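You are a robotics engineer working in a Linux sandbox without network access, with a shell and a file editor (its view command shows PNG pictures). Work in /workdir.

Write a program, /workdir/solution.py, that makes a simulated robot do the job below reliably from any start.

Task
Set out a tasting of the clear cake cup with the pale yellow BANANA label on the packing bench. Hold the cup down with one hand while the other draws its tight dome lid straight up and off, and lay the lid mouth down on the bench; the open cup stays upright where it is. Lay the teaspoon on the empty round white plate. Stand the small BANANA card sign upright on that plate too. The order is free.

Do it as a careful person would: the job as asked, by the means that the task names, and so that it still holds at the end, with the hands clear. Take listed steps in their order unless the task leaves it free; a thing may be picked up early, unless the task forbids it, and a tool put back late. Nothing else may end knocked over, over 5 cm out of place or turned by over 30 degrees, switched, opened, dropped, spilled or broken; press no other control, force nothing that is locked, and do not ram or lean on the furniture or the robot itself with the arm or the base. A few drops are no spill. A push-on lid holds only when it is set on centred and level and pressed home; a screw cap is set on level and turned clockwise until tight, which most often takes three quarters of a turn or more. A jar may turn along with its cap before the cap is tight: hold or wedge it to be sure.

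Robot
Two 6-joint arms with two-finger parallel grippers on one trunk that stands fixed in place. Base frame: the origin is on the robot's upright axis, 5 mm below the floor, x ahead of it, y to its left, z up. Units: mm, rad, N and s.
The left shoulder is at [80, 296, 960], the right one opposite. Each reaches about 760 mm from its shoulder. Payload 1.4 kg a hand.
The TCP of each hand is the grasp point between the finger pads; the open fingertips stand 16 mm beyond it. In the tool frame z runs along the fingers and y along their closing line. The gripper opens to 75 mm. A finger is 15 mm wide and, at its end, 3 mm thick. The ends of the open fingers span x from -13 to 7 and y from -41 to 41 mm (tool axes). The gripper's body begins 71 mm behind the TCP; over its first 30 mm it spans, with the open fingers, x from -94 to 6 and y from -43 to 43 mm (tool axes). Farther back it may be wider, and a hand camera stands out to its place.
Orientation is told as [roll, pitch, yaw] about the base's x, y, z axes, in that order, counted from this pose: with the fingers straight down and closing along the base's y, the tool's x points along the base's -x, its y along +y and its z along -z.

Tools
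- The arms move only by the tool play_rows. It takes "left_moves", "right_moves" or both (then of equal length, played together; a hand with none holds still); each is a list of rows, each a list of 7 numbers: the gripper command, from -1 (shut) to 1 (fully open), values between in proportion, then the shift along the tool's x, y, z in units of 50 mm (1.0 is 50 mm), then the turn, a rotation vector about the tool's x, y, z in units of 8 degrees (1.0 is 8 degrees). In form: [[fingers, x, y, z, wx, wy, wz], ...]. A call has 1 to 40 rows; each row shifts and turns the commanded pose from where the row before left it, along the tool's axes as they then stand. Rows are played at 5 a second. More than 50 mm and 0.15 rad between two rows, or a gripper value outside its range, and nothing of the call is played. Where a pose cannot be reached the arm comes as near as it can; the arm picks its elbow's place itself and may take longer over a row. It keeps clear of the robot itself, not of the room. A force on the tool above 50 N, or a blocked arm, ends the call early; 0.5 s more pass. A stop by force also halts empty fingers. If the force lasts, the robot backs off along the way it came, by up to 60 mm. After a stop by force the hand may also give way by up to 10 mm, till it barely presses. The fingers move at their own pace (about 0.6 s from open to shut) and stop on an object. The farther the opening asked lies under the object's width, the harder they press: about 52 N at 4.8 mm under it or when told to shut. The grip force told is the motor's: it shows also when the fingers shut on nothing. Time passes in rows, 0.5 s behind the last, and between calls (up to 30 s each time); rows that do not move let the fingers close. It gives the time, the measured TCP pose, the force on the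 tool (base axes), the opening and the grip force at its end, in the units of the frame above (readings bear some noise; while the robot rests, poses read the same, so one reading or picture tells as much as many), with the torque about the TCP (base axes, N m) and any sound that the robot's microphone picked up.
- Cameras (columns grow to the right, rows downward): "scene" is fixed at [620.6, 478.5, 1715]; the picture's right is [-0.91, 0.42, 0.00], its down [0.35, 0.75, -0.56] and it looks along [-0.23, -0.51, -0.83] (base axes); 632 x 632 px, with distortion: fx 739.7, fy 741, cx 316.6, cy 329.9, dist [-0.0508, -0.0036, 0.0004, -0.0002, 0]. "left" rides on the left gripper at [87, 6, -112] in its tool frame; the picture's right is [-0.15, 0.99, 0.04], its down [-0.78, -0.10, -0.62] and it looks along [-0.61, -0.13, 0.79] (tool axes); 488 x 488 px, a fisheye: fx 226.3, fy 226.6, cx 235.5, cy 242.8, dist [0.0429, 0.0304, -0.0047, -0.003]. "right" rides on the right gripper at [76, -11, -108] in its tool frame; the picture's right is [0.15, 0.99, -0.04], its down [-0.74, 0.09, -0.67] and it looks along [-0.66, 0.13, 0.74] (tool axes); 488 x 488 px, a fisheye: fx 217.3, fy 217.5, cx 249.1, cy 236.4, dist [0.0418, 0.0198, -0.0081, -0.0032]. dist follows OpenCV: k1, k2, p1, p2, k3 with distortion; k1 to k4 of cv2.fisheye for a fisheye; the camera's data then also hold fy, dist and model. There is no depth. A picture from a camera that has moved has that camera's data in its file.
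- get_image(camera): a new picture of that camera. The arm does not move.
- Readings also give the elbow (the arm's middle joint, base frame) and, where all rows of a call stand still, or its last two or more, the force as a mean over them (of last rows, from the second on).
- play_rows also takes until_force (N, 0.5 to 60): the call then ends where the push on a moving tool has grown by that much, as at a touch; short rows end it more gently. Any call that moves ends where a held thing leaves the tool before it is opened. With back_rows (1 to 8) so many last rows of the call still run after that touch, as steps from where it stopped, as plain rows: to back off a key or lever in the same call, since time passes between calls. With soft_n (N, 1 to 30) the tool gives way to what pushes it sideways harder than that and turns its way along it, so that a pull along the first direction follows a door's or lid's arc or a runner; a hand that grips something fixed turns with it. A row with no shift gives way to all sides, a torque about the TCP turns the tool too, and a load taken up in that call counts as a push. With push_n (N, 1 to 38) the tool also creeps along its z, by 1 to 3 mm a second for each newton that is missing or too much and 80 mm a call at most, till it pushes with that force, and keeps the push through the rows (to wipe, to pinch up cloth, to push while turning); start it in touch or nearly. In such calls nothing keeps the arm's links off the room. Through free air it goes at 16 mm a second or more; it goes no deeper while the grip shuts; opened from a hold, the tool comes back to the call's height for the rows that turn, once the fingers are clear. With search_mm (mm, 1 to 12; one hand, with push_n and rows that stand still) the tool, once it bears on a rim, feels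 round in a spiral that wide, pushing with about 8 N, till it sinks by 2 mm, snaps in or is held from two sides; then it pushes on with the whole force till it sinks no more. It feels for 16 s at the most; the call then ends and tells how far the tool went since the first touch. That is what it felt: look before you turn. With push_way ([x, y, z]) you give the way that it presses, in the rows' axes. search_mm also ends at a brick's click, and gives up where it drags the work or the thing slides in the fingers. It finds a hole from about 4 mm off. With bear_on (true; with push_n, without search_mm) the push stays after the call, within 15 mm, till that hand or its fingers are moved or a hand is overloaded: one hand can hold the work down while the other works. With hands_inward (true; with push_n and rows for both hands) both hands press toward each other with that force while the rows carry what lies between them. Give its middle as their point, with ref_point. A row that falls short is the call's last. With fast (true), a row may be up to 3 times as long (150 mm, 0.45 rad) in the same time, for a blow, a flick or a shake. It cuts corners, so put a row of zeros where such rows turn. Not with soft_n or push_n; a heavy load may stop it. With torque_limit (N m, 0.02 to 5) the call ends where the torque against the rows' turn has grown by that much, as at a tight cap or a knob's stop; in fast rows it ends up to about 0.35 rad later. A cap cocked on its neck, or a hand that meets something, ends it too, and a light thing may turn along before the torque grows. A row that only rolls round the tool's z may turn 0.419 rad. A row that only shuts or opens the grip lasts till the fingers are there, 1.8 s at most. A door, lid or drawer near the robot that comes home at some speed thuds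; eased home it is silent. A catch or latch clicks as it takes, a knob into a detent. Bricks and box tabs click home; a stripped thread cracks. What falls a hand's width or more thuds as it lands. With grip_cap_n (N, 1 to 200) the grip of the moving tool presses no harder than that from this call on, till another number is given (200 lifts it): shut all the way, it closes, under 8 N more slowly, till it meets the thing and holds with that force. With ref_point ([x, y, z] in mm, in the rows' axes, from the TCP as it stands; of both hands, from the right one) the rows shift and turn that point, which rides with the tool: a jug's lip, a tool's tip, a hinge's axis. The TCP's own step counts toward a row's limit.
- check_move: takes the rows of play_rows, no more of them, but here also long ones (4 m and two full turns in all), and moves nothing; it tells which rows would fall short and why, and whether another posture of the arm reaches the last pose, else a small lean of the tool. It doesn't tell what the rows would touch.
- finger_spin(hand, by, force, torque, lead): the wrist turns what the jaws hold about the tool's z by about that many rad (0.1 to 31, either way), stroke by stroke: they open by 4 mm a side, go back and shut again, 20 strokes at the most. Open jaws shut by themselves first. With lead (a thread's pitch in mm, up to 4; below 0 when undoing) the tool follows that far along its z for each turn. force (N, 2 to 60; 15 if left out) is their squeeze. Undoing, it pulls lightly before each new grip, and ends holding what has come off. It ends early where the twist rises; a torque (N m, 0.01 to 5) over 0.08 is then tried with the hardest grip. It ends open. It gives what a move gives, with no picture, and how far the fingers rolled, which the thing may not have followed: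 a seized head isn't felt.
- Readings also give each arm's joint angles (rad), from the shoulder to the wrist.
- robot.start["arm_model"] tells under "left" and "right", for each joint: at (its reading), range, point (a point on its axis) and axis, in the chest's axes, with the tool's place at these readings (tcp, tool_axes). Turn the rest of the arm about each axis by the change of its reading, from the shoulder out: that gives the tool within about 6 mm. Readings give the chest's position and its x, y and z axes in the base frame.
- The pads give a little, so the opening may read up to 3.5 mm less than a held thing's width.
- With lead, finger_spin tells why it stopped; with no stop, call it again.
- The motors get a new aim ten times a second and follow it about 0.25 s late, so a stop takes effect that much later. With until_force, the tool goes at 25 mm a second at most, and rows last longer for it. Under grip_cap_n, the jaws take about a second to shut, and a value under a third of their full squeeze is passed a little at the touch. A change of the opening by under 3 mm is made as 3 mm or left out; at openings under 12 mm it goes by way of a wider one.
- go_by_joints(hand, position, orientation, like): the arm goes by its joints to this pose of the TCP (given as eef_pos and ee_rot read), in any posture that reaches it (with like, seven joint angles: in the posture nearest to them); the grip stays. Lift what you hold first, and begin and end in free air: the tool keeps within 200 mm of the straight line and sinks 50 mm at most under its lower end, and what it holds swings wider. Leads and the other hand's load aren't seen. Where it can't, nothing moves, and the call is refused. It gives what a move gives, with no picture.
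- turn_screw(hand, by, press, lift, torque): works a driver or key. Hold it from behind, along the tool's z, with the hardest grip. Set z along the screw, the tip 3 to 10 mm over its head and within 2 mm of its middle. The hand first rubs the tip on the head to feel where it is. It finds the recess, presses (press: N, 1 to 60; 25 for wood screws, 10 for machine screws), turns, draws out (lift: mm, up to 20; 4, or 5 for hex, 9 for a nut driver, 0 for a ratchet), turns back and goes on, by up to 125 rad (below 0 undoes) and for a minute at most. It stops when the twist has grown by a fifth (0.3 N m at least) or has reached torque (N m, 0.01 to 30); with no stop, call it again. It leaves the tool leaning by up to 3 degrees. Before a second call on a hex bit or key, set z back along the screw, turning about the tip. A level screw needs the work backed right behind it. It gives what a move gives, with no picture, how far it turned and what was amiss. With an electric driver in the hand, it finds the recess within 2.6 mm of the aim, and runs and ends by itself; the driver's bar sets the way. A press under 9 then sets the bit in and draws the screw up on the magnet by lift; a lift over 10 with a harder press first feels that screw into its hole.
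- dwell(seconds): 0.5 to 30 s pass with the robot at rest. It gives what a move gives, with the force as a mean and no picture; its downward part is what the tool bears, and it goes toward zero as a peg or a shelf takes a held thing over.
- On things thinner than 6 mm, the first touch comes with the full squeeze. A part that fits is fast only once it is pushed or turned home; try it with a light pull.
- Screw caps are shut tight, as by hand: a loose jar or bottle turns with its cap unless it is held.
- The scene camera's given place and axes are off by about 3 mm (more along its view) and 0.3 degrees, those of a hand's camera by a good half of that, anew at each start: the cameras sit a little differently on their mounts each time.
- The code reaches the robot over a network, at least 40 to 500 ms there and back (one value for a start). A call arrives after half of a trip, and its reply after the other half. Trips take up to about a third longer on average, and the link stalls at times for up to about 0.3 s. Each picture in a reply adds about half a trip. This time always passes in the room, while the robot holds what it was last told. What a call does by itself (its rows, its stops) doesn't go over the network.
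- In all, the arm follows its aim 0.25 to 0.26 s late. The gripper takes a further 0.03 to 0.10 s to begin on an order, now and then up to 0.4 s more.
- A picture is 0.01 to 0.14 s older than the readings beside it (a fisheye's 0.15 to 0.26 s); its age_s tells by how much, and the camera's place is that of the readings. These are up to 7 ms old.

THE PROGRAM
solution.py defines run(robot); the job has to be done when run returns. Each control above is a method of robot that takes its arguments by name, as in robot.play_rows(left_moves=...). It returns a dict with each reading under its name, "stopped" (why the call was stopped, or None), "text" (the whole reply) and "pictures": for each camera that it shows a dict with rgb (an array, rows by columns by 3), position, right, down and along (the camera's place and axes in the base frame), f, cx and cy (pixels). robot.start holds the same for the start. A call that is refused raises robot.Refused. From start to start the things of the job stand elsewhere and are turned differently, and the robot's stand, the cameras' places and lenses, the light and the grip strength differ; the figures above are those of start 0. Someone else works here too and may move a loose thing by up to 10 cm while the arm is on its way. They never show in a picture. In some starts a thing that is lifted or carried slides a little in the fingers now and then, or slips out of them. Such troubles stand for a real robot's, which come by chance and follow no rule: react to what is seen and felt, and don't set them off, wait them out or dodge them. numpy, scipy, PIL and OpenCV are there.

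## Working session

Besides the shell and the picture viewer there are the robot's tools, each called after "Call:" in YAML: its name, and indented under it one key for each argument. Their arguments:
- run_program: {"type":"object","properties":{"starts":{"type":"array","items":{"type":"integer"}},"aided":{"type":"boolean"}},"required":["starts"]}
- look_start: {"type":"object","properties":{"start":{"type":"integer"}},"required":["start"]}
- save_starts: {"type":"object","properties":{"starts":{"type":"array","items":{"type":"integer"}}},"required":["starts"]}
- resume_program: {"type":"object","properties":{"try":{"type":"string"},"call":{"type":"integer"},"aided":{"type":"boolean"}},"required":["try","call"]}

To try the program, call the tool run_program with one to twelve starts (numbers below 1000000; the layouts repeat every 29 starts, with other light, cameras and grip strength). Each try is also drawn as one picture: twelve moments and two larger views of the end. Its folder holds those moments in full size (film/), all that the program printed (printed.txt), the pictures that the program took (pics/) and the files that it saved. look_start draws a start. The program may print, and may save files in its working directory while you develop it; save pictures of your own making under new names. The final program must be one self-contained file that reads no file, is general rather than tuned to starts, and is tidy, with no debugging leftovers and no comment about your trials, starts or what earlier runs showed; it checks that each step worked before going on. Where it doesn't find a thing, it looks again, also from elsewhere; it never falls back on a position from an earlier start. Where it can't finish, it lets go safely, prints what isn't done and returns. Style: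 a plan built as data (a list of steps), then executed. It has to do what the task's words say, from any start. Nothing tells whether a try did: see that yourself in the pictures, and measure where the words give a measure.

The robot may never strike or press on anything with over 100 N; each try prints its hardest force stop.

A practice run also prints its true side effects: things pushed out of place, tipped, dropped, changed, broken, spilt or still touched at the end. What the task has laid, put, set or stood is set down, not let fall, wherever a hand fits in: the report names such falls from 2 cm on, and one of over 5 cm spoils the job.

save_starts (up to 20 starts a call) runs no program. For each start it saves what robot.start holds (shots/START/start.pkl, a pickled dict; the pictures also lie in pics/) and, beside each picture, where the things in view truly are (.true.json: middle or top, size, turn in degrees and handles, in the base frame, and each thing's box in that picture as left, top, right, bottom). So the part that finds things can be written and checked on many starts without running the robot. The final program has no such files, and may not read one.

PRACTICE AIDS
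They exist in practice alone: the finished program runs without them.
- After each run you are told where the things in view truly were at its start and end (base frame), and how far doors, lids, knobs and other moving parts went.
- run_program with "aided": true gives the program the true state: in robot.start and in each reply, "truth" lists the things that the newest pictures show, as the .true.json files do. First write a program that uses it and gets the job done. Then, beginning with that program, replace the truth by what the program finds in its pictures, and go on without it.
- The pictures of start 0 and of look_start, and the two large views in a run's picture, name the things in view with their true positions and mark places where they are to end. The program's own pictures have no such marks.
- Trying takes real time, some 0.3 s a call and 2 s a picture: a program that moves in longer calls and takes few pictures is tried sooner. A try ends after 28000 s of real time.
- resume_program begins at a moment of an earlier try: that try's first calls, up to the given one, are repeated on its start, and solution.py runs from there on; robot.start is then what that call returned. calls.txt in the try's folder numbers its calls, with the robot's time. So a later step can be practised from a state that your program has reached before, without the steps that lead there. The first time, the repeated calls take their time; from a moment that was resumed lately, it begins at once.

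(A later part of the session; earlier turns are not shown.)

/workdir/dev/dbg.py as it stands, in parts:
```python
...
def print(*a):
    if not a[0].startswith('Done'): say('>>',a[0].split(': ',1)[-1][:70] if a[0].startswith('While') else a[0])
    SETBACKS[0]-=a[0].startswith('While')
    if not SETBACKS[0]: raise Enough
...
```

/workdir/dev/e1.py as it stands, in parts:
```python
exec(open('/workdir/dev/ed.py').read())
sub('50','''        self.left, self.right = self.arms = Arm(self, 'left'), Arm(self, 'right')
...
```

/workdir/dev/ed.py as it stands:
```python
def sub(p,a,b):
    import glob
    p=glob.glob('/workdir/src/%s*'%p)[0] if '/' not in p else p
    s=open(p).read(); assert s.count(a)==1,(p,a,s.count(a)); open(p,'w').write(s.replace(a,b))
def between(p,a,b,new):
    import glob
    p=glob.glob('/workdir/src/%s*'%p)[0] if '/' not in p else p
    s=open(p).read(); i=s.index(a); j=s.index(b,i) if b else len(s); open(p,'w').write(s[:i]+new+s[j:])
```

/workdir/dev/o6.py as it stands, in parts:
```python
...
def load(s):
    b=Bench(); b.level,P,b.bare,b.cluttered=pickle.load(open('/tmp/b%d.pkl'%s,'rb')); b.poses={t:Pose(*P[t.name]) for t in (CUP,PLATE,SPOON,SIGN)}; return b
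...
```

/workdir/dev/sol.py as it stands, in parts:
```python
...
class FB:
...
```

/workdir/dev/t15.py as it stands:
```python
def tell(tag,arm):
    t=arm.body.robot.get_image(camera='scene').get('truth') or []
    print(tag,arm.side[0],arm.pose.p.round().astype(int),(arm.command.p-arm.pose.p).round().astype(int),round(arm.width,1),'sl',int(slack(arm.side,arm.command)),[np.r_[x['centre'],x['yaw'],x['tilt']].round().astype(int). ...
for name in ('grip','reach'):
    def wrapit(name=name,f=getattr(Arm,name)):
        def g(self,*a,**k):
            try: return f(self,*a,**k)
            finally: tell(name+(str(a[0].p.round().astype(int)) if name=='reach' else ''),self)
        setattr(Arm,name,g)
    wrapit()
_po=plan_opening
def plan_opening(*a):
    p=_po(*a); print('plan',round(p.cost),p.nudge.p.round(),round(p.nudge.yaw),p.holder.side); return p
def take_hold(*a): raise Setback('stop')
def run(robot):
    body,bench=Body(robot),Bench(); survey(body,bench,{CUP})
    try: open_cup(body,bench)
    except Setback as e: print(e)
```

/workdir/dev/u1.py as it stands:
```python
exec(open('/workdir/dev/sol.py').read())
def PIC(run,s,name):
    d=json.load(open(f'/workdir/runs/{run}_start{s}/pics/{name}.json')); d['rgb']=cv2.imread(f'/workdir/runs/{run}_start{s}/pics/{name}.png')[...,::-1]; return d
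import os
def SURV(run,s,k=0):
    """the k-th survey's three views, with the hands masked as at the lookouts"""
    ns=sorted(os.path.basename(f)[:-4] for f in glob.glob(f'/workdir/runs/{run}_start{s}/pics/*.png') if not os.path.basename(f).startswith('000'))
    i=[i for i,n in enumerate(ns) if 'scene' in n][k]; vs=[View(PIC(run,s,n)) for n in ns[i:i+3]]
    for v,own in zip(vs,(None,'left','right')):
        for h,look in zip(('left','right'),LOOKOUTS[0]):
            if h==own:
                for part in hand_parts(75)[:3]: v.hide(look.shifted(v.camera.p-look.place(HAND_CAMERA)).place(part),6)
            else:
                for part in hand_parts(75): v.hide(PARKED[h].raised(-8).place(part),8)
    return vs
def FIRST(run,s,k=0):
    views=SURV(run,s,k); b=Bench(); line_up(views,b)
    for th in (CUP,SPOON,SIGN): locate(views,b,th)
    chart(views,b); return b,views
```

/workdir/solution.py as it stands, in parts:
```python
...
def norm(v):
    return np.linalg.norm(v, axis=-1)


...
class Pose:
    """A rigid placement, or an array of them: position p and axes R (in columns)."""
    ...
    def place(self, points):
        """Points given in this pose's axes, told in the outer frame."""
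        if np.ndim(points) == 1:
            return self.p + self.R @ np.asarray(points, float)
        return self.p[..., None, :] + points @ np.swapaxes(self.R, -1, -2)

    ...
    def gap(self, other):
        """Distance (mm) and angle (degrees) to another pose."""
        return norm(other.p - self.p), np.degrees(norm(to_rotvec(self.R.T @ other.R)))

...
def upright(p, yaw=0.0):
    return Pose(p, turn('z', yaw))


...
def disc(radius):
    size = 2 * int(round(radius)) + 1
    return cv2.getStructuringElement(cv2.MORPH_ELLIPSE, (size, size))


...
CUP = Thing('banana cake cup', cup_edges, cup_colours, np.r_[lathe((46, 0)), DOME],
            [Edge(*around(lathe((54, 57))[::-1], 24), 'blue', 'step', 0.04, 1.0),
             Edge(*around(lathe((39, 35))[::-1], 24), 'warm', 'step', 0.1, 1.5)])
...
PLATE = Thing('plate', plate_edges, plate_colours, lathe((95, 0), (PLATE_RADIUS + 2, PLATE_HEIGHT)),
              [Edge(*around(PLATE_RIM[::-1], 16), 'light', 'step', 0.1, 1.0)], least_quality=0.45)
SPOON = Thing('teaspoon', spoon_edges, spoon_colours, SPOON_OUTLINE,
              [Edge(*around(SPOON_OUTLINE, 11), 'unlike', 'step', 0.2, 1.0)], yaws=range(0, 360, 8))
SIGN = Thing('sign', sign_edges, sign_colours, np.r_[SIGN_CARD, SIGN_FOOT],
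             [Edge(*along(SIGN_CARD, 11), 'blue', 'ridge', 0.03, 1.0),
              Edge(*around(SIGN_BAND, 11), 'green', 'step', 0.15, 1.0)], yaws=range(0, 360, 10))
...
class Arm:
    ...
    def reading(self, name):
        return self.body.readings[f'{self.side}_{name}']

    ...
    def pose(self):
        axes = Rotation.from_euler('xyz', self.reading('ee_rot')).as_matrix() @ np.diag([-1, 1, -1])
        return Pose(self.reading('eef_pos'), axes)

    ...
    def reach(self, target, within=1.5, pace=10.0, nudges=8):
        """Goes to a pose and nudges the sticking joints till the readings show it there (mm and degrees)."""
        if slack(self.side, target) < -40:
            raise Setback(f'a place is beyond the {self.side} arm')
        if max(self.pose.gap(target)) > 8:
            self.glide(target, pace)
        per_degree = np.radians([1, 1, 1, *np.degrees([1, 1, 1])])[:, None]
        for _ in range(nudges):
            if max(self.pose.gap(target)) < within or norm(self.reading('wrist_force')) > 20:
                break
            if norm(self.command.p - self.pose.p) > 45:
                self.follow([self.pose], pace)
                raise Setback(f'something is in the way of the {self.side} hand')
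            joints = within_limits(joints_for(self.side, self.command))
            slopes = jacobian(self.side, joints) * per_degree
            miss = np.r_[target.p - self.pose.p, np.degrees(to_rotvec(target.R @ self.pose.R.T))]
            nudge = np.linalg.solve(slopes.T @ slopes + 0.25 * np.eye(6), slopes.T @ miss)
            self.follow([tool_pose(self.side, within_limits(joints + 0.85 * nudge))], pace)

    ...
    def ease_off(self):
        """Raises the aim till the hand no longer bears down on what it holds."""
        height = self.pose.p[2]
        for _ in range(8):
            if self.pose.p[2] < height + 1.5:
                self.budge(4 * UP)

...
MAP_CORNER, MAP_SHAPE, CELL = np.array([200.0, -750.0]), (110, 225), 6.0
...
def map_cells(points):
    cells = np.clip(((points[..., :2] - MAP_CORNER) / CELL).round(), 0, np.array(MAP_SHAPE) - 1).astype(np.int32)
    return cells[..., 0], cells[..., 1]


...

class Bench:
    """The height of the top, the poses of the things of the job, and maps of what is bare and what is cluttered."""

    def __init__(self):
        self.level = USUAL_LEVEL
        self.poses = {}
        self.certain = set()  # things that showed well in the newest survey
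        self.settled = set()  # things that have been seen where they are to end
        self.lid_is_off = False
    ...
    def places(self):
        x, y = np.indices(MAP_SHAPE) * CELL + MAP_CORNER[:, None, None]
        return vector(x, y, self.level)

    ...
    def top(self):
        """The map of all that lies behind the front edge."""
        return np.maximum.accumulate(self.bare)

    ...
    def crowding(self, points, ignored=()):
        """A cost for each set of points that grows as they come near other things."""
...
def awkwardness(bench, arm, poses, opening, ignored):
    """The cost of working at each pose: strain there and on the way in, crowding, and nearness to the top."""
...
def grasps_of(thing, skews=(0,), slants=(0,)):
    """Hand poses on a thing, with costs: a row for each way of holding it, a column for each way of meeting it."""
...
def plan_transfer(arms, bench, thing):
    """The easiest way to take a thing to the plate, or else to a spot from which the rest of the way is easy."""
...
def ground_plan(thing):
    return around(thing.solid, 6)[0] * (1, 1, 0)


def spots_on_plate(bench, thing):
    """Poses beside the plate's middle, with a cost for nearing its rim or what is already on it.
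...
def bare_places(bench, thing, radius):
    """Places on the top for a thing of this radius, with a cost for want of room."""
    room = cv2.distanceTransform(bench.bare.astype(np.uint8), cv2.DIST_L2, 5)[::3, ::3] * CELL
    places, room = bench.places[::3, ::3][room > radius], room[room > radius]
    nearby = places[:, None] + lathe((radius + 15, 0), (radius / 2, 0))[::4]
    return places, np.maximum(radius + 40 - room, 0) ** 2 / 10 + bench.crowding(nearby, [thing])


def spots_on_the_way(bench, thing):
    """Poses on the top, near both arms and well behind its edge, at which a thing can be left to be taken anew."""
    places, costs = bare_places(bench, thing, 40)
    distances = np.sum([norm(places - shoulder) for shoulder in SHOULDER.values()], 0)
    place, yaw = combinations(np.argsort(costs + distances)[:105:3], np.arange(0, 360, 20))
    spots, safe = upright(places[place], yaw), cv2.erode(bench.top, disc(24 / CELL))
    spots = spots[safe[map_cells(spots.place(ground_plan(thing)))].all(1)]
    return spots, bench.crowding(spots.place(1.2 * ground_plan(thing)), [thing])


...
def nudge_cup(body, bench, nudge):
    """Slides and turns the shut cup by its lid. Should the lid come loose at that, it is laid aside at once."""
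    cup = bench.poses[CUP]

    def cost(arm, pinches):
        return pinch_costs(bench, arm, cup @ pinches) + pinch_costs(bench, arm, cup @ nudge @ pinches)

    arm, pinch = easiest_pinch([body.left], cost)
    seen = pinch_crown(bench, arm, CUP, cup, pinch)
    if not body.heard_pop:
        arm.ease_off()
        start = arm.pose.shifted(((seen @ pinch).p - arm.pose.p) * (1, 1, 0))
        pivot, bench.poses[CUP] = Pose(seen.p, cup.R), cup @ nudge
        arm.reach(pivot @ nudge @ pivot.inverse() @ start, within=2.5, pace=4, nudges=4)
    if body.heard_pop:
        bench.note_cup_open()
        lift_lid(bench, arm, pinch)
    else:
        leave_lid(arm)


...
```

```bash
cd /workdir && cp solution.py dev/_t15.py && cat > dev/y7.py <<'EOF'
exec(open('/workdir/dev/u1.py').read())
t0=time.time(); b,views=FIRST('103',277); print(time.time()-t0)
pickle.dump((b.level,{k.name:(v.p,v.R) for k,v in b.poses.items()},b.bare,b.cluttered),open('dev/b277.pkl','wb'))
th=SPOON; opening=34; held,_=grasps_of(th); arms=FB.arms
grasps,gc=grasps_of(th,np.arange(-50,51,10),np.linspace(-1,1,9))
taking=(awkwardness(b,arms[0],b.poses[th]@grasps,opening,[th])+gc).min(1)
spots,costs=spots_on_plate(b,th); serving={a:(awkwardness(b,a,spots@held,opening,[th,PLATE])+costs).min(1) for a in arms}
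print('take',taking.min(),'serve',[s.min() for s in serving.values()])
inside=cv2.distanceTransform(b.top.astype(np.uint8),cv2.DIST_L2,5)*CELL
rg,rc=grasps_of(th,(-40,-20,0,20,40))
for x in (560,578,596):
  for y in (60,78,114):
    yaws=np.arange(140,261,20); spots=upright((x,y,b.level),yaws)
    leave=(awkwardness(b,arms[0],spots@held,opening,[th])+taking[:,None]).min(0)
    on=np.array([((awkwardness(b,a,spots[:,None,None]@rg,opening,[th])+rc).min(2)+serving[a]).min(1) for a in arms])
    print(x,y,'edge',inside[map_cells(spots.place(ground_plan(th)))].min(1).astype(int),'leave',np.minimum(leave,999).astype(int),'onward R',np.minimum(on[1],999).astype(int))
EOF
time python3 dev/y7.py
```

```text
30.330177068710327
take 43.966405655761584 serve [np.float64(inf), np.float64(6.823104390310455e-06)]
560 60 edge [ 0  0  0  0  0  0 18] leave [ 57  64  68  69 999 999 999] onward R [999 129  68  48  62  81 130]
560 78 edge [ 0  0  0  0  0  0 18] leave [ 48  52  54  59 187 999 999] onward R [999 146  74  49  59  79 140]
560 114 edge [ 0  0  0  0  0  0 18] leave [ 48  47  48  51  71 999 999] onward R [999 999 999 999 999 999 999]
578 60 edge [ 8  0  0  0  6 18 24] leave [ 66  69  84  85 999 999 999] onward R [999 999 100  74 106 127 191]
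578 78 edge [12  0  0  0  6 18 36] leave [ 57  57  57  69 999 999 999] onward R [999 999 999 999 999 999 999]
578 114 edge [12  0  0  0  6 18 36] leave [ 49  48  49  53 101 999 999] onward R [999 999 999 999 999 999 999]
596 60 edge [25 12  6 12 24 30 24] leave [ 79  84 101 146 999 999 999] onward R [999 999 999 999 999 999 999]
596 78 edge [30 16  6 12 24 36 42] leave [ 59  57  63  86 999 999 999] onward R [999 999 999 999 999 999 999]
596 114 edge [30 18 12 13 24 36 54] leave [ 52  52  52  62 164 999 999] onward R [999 999 999 999 999 999 999]
real	0m31.362s
user	0m41.631s
sys	0m1.551s
```

Call:
resume_program:
  try: "103_start274"
  call: 55
  aided: true

```text
start 274: the program ran to its end; ended at 195 s after 65 calls; force stops 0; side effects: cup banana/cap is still touched; picture: runs/105_start274/film.png
truly, at the start (base frame, mm): banana cake cup middle [560.0, 272.0, 924.0], turned -111.0 degrees; teaspoon middle [461.0, 116.0, 904.0], turned 17.0 degrees; side plate middle [473.0, -97.0, 906.0], turned -9.0 degrees; banana sign middle [446.0, -258.0, 922.0], turned 129.0 degrees; banana dome lid middle [560.0, 272.0, 971.0], turned -111.0 degrees; small banana cake middle [560.0, 272.0, 931.0], turned -83.0 degrees; carrot dome lid middle [600.0, -546.0, 971.0], turned -57.0 degrees; small carrot cake middle [600.0, -546.0, 931.0], turned -130.0 degrees; carrot cake cup middle [600.0, -546.0, 924.0], turned -57.0 degrees
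truly, at the end (base frame, mm): banana cake cup middle [521.0, 263.0, 924.0], turned -108.0 degrees; teaspoon middle [479.0, -65.0, 911.0], turned -13.0 degrees; side plate middle [473.0, -97.0, 906.0], turned -9.0 degrees; banana sign middle [446.0, -258.0, 922.0], turned 129.0 degrees; banana dome lid middle [521.0, 263.0, 971.0], turned -108.0 degrees; small banana cake middle [520.0, 262.0, 931.0], turned -80.0 degrees; microwave door middle [822.0, 281.0, 1037.0], turned to 0.0 degrees (shut 0.0, open 100.0); glass of glaze middle [642.0, -10.0, 939.0], turned 84.0 degrees; microwave timer dial middle [770.0, 56.0, 994.0], turned to 0.0 degrees (shut 0.0, open 300.0); microwave power dial middle [770.0, 56.0, 1091.0], turned to 180.0 degrees (shut 0.0, open 180.0); cream jug middle [679.0, -136.0, 946.0], turned -162.0 degrees
truly, parts that move: microwave power dial turns from 0 (shut) to 180 (open) degrees: 180 at the start, 180 to 180 on the way, 180 at the end; microwave timer dial turns from 0 (shut) to 300 (open) degrees: 0 at the start, 0 to 0 on the way, 0 at the end; microwave door turns from 0 (shut) to 100 (open) degrees: 0 at the start, 0 to 0 on the way, 0 at the end
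plan 42 [12. 13.  0.] 15 left
reach[ 519  243 1032] r [ 519  244 1033] [  7  -2 -12] 75.0 sl 25 [560, 272, 924, -111, 0]
plan 37 [23.  8.  0.] 12 left
reach[ 523  304 1035] l [ 523  304 1035] [ 4  3 -6] 74.8 sl 37 [560, 272, 924, -111, 0]
reach[ 548  283 1014] l [ 548  283 1012] [ 5  2 -6] 74.8 sl 43 [560, 272, 924, -111, 0]
reach[ 552  277 1000] l [ 552  276 1001] [  3   0 -10] 74.8 sl 42 [560, 271, 924, -110, 0]
grip l [ 551  276 1000] [ 3  1 -9] 71.4 sl 42 [561, 272, 924, -111, 0]
grip l [ 556  274 1006] [ -2   2 -24] 56.1 sl 42 [567, 271, 925, -110, 0]
reach[ 528  274 1008] l [ 528  274 1010] [ -6   0 -26] 54.4 sl 42 [540, 274, 926, -98, 2]
grip l [ 528  274 1010] [ -6   0 -26] 75.0 sl 42 [535, 262, 924, -99, 0]
reach[499 348 973] l [497 348 973] [ 6  2 -2] 75.0 sl 22 [519, 260, 924, -105, 0]
reach[ 502  234 1032] r [ 502  235 1031] [ 6  1 -5] 75.0 sl 39 [519, 260, 924, -105, 0]
reach[ 529  254 1005] r [ 528  255 1004] [  6  -3 -15] 75.0 sl 29 [519, 260, 924, -105, 0]
reach[530 263 985] r [530 266 993] [ 1  0 -1] 75.0 sl 14 [521, 263, 924, -108, 0]
something is in the way of the right hand
```

```bash
cd /workdir && python3 - <<'EOF'
exec(open('/workdir/dev/ed.py').read())
sub('70','''np.argsort(costs + distances)[:105:3], np.arange(0, 360, 20))
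    spots, safe = upright(places[place], yaw), cv2.erode(bench.top, disc(24 / CELL))
    spots = spots[safe[map_cells(spots.place(ground_plan(thing)))].all(1)]
    return spots, bench.crowding(spots.place(1.2 * ground_plan(thing)), [thing])
''','''np.argsort(costs + distances)[:40], np.arange(0, 360, 20))
    spots = upright(places[place], yaw)
    margin = room_within(bench.top)[map_cells(spots.place(0.7 * ground_plan(thing)))].min(1)
    spots, risk = spots[margin > 10], np.maximum(40 - margin[margin > 10], 0) ** 2 / 6
    return spots, risk + bench.crowding(spots.place(1.2 * ground_plan(thing)), [thing])
''')
sub('70','''    room = cv2.distanceTransform(bench.bare.astype(np.uint8), cv2.DIST_L2, 5)[::3, ::3] * CELL
''','''    room = room_within(bench.bare)[::3, ::3]
''')
sub('60','''class Bench:''','''def room_within(area):
    return cv2.distanceTransform(area.astype(np.uint8), cv2.DIST_L2, 5) * CELL


class Bench:''')
sub('50','''            if max(self.pose.gap(target)) < within or norm(self.reading('wrist_force')) > 20:
                break
            if norm(self.command.p - self.pose.p) > 45:
''','''            gap, lag = max(self.pose.gap(target)), norm(self.command.p - self.pose.p)
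            if gap < (within if lag < 33 else 10) or norm(self.reading('wrist_force')) > 20:
                break
            if lag > 45:
''')
sub('85','''within=2.5, pace=4, nudges=4)
''','''within=2.5, pace=4, nudges=4)
        arm.ease_off()
''')
EOF
cat > dev/y7.py <<'EOF'
exec(open('/workdir/dev/u1.py').read())
b=Bench(); b.level,P,b.bare,b.cluttered=pickle.load(open('dev/b277.pkl','rb')); b.poses={t:Pose(*P[t.name]) for t in (CUP,PLATE,SPOON,SIGN)}
t0=time.time(); p=plan_transfer(FB.arms,b,SPOON); print(p.cost,p.arm.side,p.spot.p,p.spot.yaw,time.time()-t0)
b.bare*=0; print(plan_transfer(FB.arms,b,SPOON).cost)
b,_=FIRST('103',276); p=plan_transfer(FB.arms,b,SPOON); print(p.cost,p.arm.side,p.spot.p,p.spot.yaw)
EOF
python3 dev/y7.py; cat src/[0-9]*.py dev/t15.py > solution.py
```

```text
391.21538590515036 left [596.   78.  907.2] 20.0 5.3762195110321045
inf
205.17742411633793 left [488.   96.  910.7] 40.0
```

Call:
resume_program:
  try: "103_start274"
  call: 55
  aided: true

```text
start 274: the program ran to its end; ended at 195 s after 67 calls; force stops 0; side effects: cup banana/cap is still touched; picture: runs/106_start274/film.png
truly, at the start (base frame, mm): banana cake cup middle [560.0, 272.0, 924.0], turned -111.0 degrees; teaspoon middle [461.0, 116.0, 904.0], turned 17.0 degrees; side plate middle [473.0, -97.0, 906.0], turned -9.0 degrees; banana sign middle [446.0, -258.0, 922.0], turned 129.0 degrees; banana dome lid middle [560.0, 272.0, 971.0], turned -111.0 degrees; small banana cake middle [560.0, 272.0, 931.0], turned -83.0 degrees; carrot dome lid middle [600.0, -546.0, 971.0], turned -57.0 degrees; small carrot cake middle [600.0, -546.0, 931.0], turned -130.0 degrees; carrot cake cup middle [600.0, -546.0, 924.0], turned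 -57.0 degrees
truly, at the end (base frame, mm): banana cake cup middle [523.0, 271.0, 925.0], turned -102.0 degrees; teaspoon middle [479.0, -65.0, 911.0], turned -13.0 degrees; side plate middle [473.0, -97.0, 906.0], turned -9.0 degrees; banana sign middle [446.0, -258.0, 922.0], turned 129.0 degrees; banana dome lid middle [523.0, 272.0, 971.0], turned -102.0 degrees; small banana cake middle [524.0, 272.0, 931.0], turned -74.0 degrees; microwave door middle [822.0, 281.0, 1037.0], turned to 0.0 degrees (shut 0.0, open 100.0); glass of glaze middle [642.0, -10.0, 939.0], turned 84.0 degrees; microwave timer dial middle [770.0, 56.0, 994.0], turned to 0.0 degrees (shut 0.0, open 300.0); microwave power dial middle [770.0, 56.0, 1091.0], turned to 180.0 degrees (shut 0.0, open 180.0); cream jug middle [679.0, -136.0, 946.0], turned -162.0 degrees
truly, parts that move: microwave power dial turns from 0 (shut) to 180 (open) degrees: 180 at the start, 180 to 180 on the way, 180 at the end; microwave timer dial turns from 0 (shut) to 300 (open) degrees: 0 at the start, 0 to 0 on the way, 0 at the end; microwave door turns from 0 (shut) to 100 (open) degrees: 0 at the start, 0 to 0 on the way, 0 at the end
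plan 42 [12. 13.  0.] 15 left
reach[ 519  243 1032] r [ 519  243 1033] [ 6  1 -6] 75.0 sl 24 [560, 272, 924, -111, 0]
plan 36 [23.  8.  0.] 12 left
reach[ 523  304 1035] l [ 522  303 1033] [ 4  2 -4] 74.8 sl 37 [560, 272, 924, -111, 0]
reach[ 548  283 1014] l [ 547  283 1014] [ 5  0 -7] 74.8 sl 43 [560, 272, 924, -111, 0]
reach[ 552  277 1000] l [ 552  276 1000] [ 4  0 -8] 74.8 sl 42 [560, 271, 924, -110, 0]
grip l [552 276 999] [ 4  0 -8] 72.0 sl 42 [561, 272, 924, -110, 0]
grip l [ 559  275 1009] [ -3   2 -26] 54.2 sl 42 [570, 270, 925, -111, 1]
reach[ 528  274 1011] l [ 528  275 1013] [-1  1 -6] 54.2 sl 46 [537, 273, 926, -99, 2]
grip l [ 522  276 1017] [5 0 7] 75.0 sl 49 [520, 270, 924, -98, 0]
reach[499 348 973] l [497 348 974] [ 5  2 -3] 75.0 sl 22 [520, 270, 924, -98, 0]
reach[ 502  234 1032] r [ 502  235 1031] [ 7  1 -5] 75.0 sl 39 [520, 270, 924, -98, 0]
reach[ 515  256 1006] r [ 515  256 1007] [  7  -2 -12] 75.0 sl 29 [520, 270, 924, -98, 0]
reach[521 261 992] r [521 261 993] [  8  -2 -10] 75.0 sl 23 [521, 271, 924, -98, 0]
grip r [521 261 993] [  8  -2 -10] 66.4 sl 23 [522, 269, 924, -99, 0]
grip r [522 263 997] [  7  -4 -22] 55.4 sl 25 [523, 271, 925, -102, 0]
stop
```

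```bash
cd /workdir && bash dev/mk.sh && wc -l solution.py src/*.py && cat dev/mk.sh dev/t15.py dev/t13.py
```

```text
1707 solution.py
  1707 solution.py
    12 src/00_head.py
   203 src/10_geometry.py
   100 src/20_camera.py
   116 src/30_fit.py
   178 src/35_shapes.py
    78 src/40_find.py
   180 src/50_arms.py
    82 src/60_bench.py
   141 src/65_survey.py
   125 src/70_transfer.py
    90 src/75_handle.py
   102 src/80_lid.py
   239 src/85_open.py
    61 src/90_plan.py
  3414 total
#!/bin/bash
# usage: mk.sh [experiment.py]
cd /workdir
if [ -n "$1" ]; then cat src/[0-9]*.py dev/dbg.py dev/$1 > solution.py; else cat src/[0-9]*.py > solution.py; fi
python3 -m py_compile solution.py && wc -l solution.py
def tell(tag,arm):
    t=arm.body.robot.get_image(camera='scene').get('truth') or []
    print(tag,arm.side[0],arm.pose.p.round().astype(int),(arm.command.p-arm.pose.p).round().astype(int),round(arm.width,1),'sl',int(slack(arm.side,arm.command)),[np.r_[x['centre'],x['yaw'],x['tilt']].round().astype(int).tolist() for x in t if x['name'] in ('banana cake cup',)][0])
for name in ('grip','reach'):
    def wrapit(name=name,f=getattr(Arm,name)):
        def g(self,*a,**k):
            try: return f(self,*a,**k)
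            finally: tell(name+(str(a[0].p.round().astype(int)) if name=='reach' else ''),self)
        setattr(Arm,name,g)
    wrapit()
_po=plan_opening
def plan_opening(*a):
    p=_po(*a); print('plan',round(p.cost),p.nudge.p.round(),round(p.nudge.yaw),p.holder.side); return p
def take_hold(*a): raise Setback('stop')
def run(robot):
    body,bench=Body(robot),Bench(); survey(body,bench,{CUP})
    try: open_cup(body,bench)
    except Setback as e: print(e)
def tell(tag,arm):
    t=arm.body.robot.get_image(camera='scene').get('truth') or []
    t=t['things'] if isinstance(t,dict) and 'things' in t else t
    print(tag,arm.pose.p.round(),round(arm.width,1),[(np.round(x['centre']).tolist()) for x in t if x['name'] in ('banana cake cup','banana dome lid')])
for name in ('grip',):
    def wrapit(name=name,f=getattr(Arm,name)):
        def g(self,*a,**k):
            r=f(self,*a,**k)
            if ON: tell(name,self)
            return r
        setattr(Arm,name,g)
    wrapit()
ON=False
_pc,_ll=pinch_crown,leave_lid
def pinch_crown(bench,arm,thing,pose,pinch):
    global ON
    ON=True
    g=pose@pinch; print('pinch',arm.side,pose.place(UP*75).round(),pose.R[:,2].round(2),round(pose.yaw),'z',g.R[:,2].round(2),'y',g.R[:,1].round(2),'slack',slack(arm.side,g).round())
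    try: return _pc(bench,arm,thing,pose,pinch)
    except Setback: ON=False; raise
def leave_lid(arm):
    global ON
    ON=False; _ll(arm)
def run(robot):
    body,bench=Body(robot),Bench(); bench.lid_is_off=True
    step=PLAN[2]; carry_out(step,body,bench); print(step.is_done(bench))
```

```bash
cd /workdir && cat src/85*.py
```

```text
# ---------------------------------------------------------------- opening the cup

def approach(bench, arm, thing, pose, grasp):
    """Brings the hand to where a grasp on the cup or its loose lid begins. Returns the pose as seen."""
    station = backed(grasp, 45, 35)
    arm.travel(pose @ station, bench.low_road)
    return close_in(arm, thing, pose, [station])


def holds_lid(arm):
    return arm.width > CROWN_WIDTH - 2.5


def pinch_crown(bench, arm, thing, pose, pinch):
    """The fingers start low on the dome and ride up to the crown's edge. Returns the pose as this hand sees it."""
    arm.opening = FULL_OPENING
    pose = approach(bench, arm, thing, pose, pinch)
    for depth in (5, 7.5, 3.5):
        pose = close_in(arm, thing, pose, [backed(pinch, 5, 9)])
        arm.reach(pose @ pinch.raised(-depth), within=1.2, nudges=5)
        arm.grip(CROWN_WIDTH - 5, 3)
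        with suppress(Slip):
            arm.budge(-8 * UP)
        arm.grip(CROWN_WIDTH - 8)
        if holds_lid(arm):
            return pose
        arm.grip(FULL_OPENING)
    raise Setback('the fingers find no hold on the lid')


def leave_lid(arm):
    arm.load = NO_LOAD
    arm.grip(FULL_OPENING)
    arm.follow([arm.command.raised(30), backed(arm.command, 40, 75)], 10)


def easiest_pinch(arms, cost):
    """The arm and the grip on the crown for which `cost(arm, pinches)` is least."""
    corner, down = combinations(CORNERS, (20, 27, 34))
    pinches = crown_grip(corner, down)
    costs = {arm: cost(arm, pinches) + down for arm in arms}
    arm = min(arms, key=lambda arm: costs[arm].min())
    if np.isinf(costs[arm].min()):
        raise Setback('the lid is out of reach')
    return arm, pinches[np.argmin(costs[arm])]


def nudge_cup(body, bench, nudge):
    """Slides and turns the shut cup by its lid. Should the lid come loose at that, it is laid aside at once."""
    cup = bench.poses[CUP]

    def cost(arm, pinches):
        return pinch_costs(bench, arm, cup @ pinches) + pinch_costs(bench, arm, cup @ nudge @ pinches)

    arm, pinch = easiest_pinch([body.left], cost)
    seen = pinch_crown(bench, arm, CUP, cup, pinch)
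    if not body.heard_pop:
        arm.ease_off()
        start = arm.pose.shifted(((seen @ pinch).p - arm.pose.p) * (1, 1, 0))
        pivot, bench.poses[CUP] = Pose(seen.p, cup.R), cup @ nudge
        arm.reach(pivot @ nudge @ pivot.inverse() @ start, within=2.5, pace=4, nudges=4)
        arm.ease_off()
    if body.heard_pop:
        bench.note_cup_open()
        lift_lid(bench, arm, pinch)
    else:
        leave_lid(arm)


def take_hold(arm, cup, hold):
    """The fingertips have to get under the lid's flange. They tend to rise on the way in, most on a stretched arm."""
    cup = close_in(arm, CUP, cup, [backed(hold, 45, 35)], within=1.5)
    for dip in (0, 3, 6) if arm.opening else (5, 10, 15):
        cup = close_in(arm, CUP, cup, [backed(hold, 20, 2)], within=1.5)
        arm.glide(cup @ hold.raised(-dip))
        arm.reach(cup @ hold, within=1.2, nudges=4)
        if arm.pose.p[2] < (cup @ hold).p[2] + 5:
            return
        arm.glide(cup @ backed(hold, 30))
    raise Setback('the fingers find no hold on the cup')


class Tug:
    """The two hands at work on the cup: they `pull` it and its lid apart, and `lean` on each other for friction (N)."""

    def __init__(self, body, holder, puller):
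        self.body, self.holder, self.puller = body, holder, puller
        self.at_rest = {arm: arm.command for arm in body.arms}
        self.gripping = holder.opening > 0
        along = way_of(puller.pose)
        self.upward = UP - 0.2 * self.gripping * along
        self.across = unit(np.cross(along, np.cross(way_of(holder.pose), along)))
        self.lever = holder.pose.place((0, 0, 16)) - puller.pose.place((5, 0, 10))
        self.highest = puller.pose.p[2] + 28
        self.lean, self.pull, self.slips = 3, 0, 0

    @property
    def hopeless(self):
        return not holds_lid(self.puller) or self.pull > 19 or self.slips > 13 or self.puller.pose.p[2] > self.highest

    @property
    def slippage(self):
        return self.puller.pose.p[2] - self.holder.pose.p[2] - self.holder.width

    def exert(self, rows):
        """Both hands shift toward the holding one, lest it spring far at the pop. Tells whether they had room."""
        holder, puller = self.holder, self.puller
        drawing = self.pull * self.upward - self.lean * self.across
        holding = 0.55 * self.pull * UP - 2 * self.across - drawing
        aims = {puller: straining(puller.side, self.at_rest[puller], drawing, np.cross(self.lever, drawing)),
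                holder: straining(holder.side, self.at_rest[holder], holding)}
        give = 1.5 * (3 - self.lean) * self.gripping * self.across
        with suppress(Slip):
            return self.body.sweep({arm: aim.shifted(give) for arm, aim in aims.items()}, rows)
        return True

    def clasp(self):
        if self.gripping:
            self.holder.grip(CORNER_WIDTH, self.lean + 2)
            self.holder.opening = max(self.holder.width - 3.5, CORNER_WIDTH)

    def lean_harder(self, by):
        self.lean = min(self.lean + by, 12 if self.gripping else 24)

    def pull_apart(self):
        """Pulls ever harder till the lid pops, and leans harder whenever the hold on the cup slips."""
        self.exert(6)
        self.clasp()
        while not self.body.heard_pop and not self.hopeless:
            before = self.slippage
            if not self.exert(2):
                self.lean_harder(-0.5)
                self.pull += 0.25
            elif self.slippage < before + 1.5 or self.pull < 2:
                self.lean_harder(min(self.slips / 4, 1) if self.gripping else 0.5)
                self.pull += 0.5
            elif not self.body.heard_pop:
                self.lean_harder(1.5)
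                self.slips += 1
                self.clasp()

    def part(self):
        """Lifts the lid if it is off, and takes the holding hand away."""
        holder, puller = self.holder, self.puller
        aims = {puller: self.at_rest[puller].raised(70 * self.body.heard_pop), holder: backed(self.at_rest[holder], 10)}
        with suppress(Slip):
            self.body.sweep(aims, 12)
        if self.gripping:
            holder.open_wide()
        holder.follow([backed(holder.command, 35, 15), backed(holder.command, 70, 70)], 12)


def draw_lid(body, bench, plan):
    holder, puller = plan.holder, plan.puller
    holder.opening = FULL_OPENING if holder is body.left else 0
    cup = approach(bench, holder, CUP, bench.poses[CUP], plan.hold)
    pinch_crown(bench, puller, CUP, bench.poses[CUP], plan.pinch)
    take_hold(holder, cup, plan.hold)
    puller.carry(LID, plan.pinch)
    tug = Tug(body, holder, puller)
    with suppress(Setback):
        tug.pull_apart()
    with suppress(Setback):
        tug.part()
    if not body.heard_pop:
        puller.load = NO_LOAD
        raise Setback('the lid did not come off')
    bench.note_cup_open()
    holder.travel(PARKED[holder.side], bench.high_road)


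def lay_lid(bench, arm, spot):
    """The lid's far edge lands first; under a light grip it then swings level. A pat frees it if it clings."""
    if not holds_lid(arm):
        arm.load = NO_LOAD
        raise Slip('the lid has slipped out of the fingers')
    final = spot @ LAYING
    arm.travel(final.raised(45), bench.low_road, pace=15)
    arm.reach(final.raised(35), within=4, nudges=3)
    arm.touch_down(final)
    arm.grip(CROWN_WIDTH - 8, 6)
    arm.budge(-6 * UP)
    arm.budge(14 * UP)
    arm.grip(FULL_OPENING)
    arm.budge(-16 * UP)
    arm.budge(12 * UP)
    bench.poses[LID] = spot
    leave_lid(arm)


def lift_lid(bench, arm, pinch):
    """Takes a loose lid that the hand has pinched from the cup to the bench."""
    spot = spot_for_lid(bench, arm, bench.poses[OPEN_CUP].p)
    arm.carry(LID, pinch)
    arm.budge(55 * UP)
    lay_lid(bench, arm, spot)


def open_cup(body, bench):
    """The right arm's reach is tight, so the plan goes by where its own camera sees the cup."""
    plan = plan_opening(body, bench, bench.poses[CUP].p)
    seen = approach(bench, body.right, CUP, bench.poses[CUP], plan.pinch if plan.puller is body.right else plan.hold)
    plan, bench.cup_home = plan_opening(body, bench, seen.p), bench.cup_home or bench.poses[CUP]
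    if max(plan.nudge.gap(Pose())) > 1:
        body.right.travel(PARKED['right'], bench.low_road)
        nudge_cup(body, bench, plan.nudge)
    if not bench.lid_is_off:
        spot = spot_for_lid(bench, plan.puller, seen.p)
        draw_lid(body, bench, plan)
        lay_lid(bench, plan.puller, spot)


def find_loose_lid(body, bench):
    """It lies level on the cup or leans on it. The cup's own rim looks much like a level lid, so that counts less."""
    views, cup = look_around(body, bench, LOOKOUTS[0]), bench.poses[OPEN_CUP]
    line_up(views, bench)

    def support(pose):
        qualities = [examine(view, LID, pose, 6).quality for view in views if view.shows(cup.p)]
        return sum(qualities) * (0.6 if pose is cup else 1)

    perches = [cup] + [upright(cup.p, way) @ LEANING for way in range(0, 360, 15)]
    return turned_to_label(views, LID, max(perches, key=support))


def move_lid(body, bench):
    """Takes a lid that has fallen back onto the cup to the bench."""
    lid = find_loose_lid(body, bench)

    def cost(arm, pinches):
        slope = np.abs((lid @ pinches).R[:, 2, 1])  # fingers that close along a slope push the lid up it
        return awkwardness(bench, arm, lid @ pinches, FULL_OPENING, [OPEN_CUP]) + 200 * slope

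    arm, pinch = easiest_pinch(body.arms, cost)
    downhill = -lid.R[2] * (1, 1, 0)
    pinch_crown(bench, arm, LID, lid, pinch.shifted(6 * downhill))
    lift_lid(bench, arm, pinch)
```

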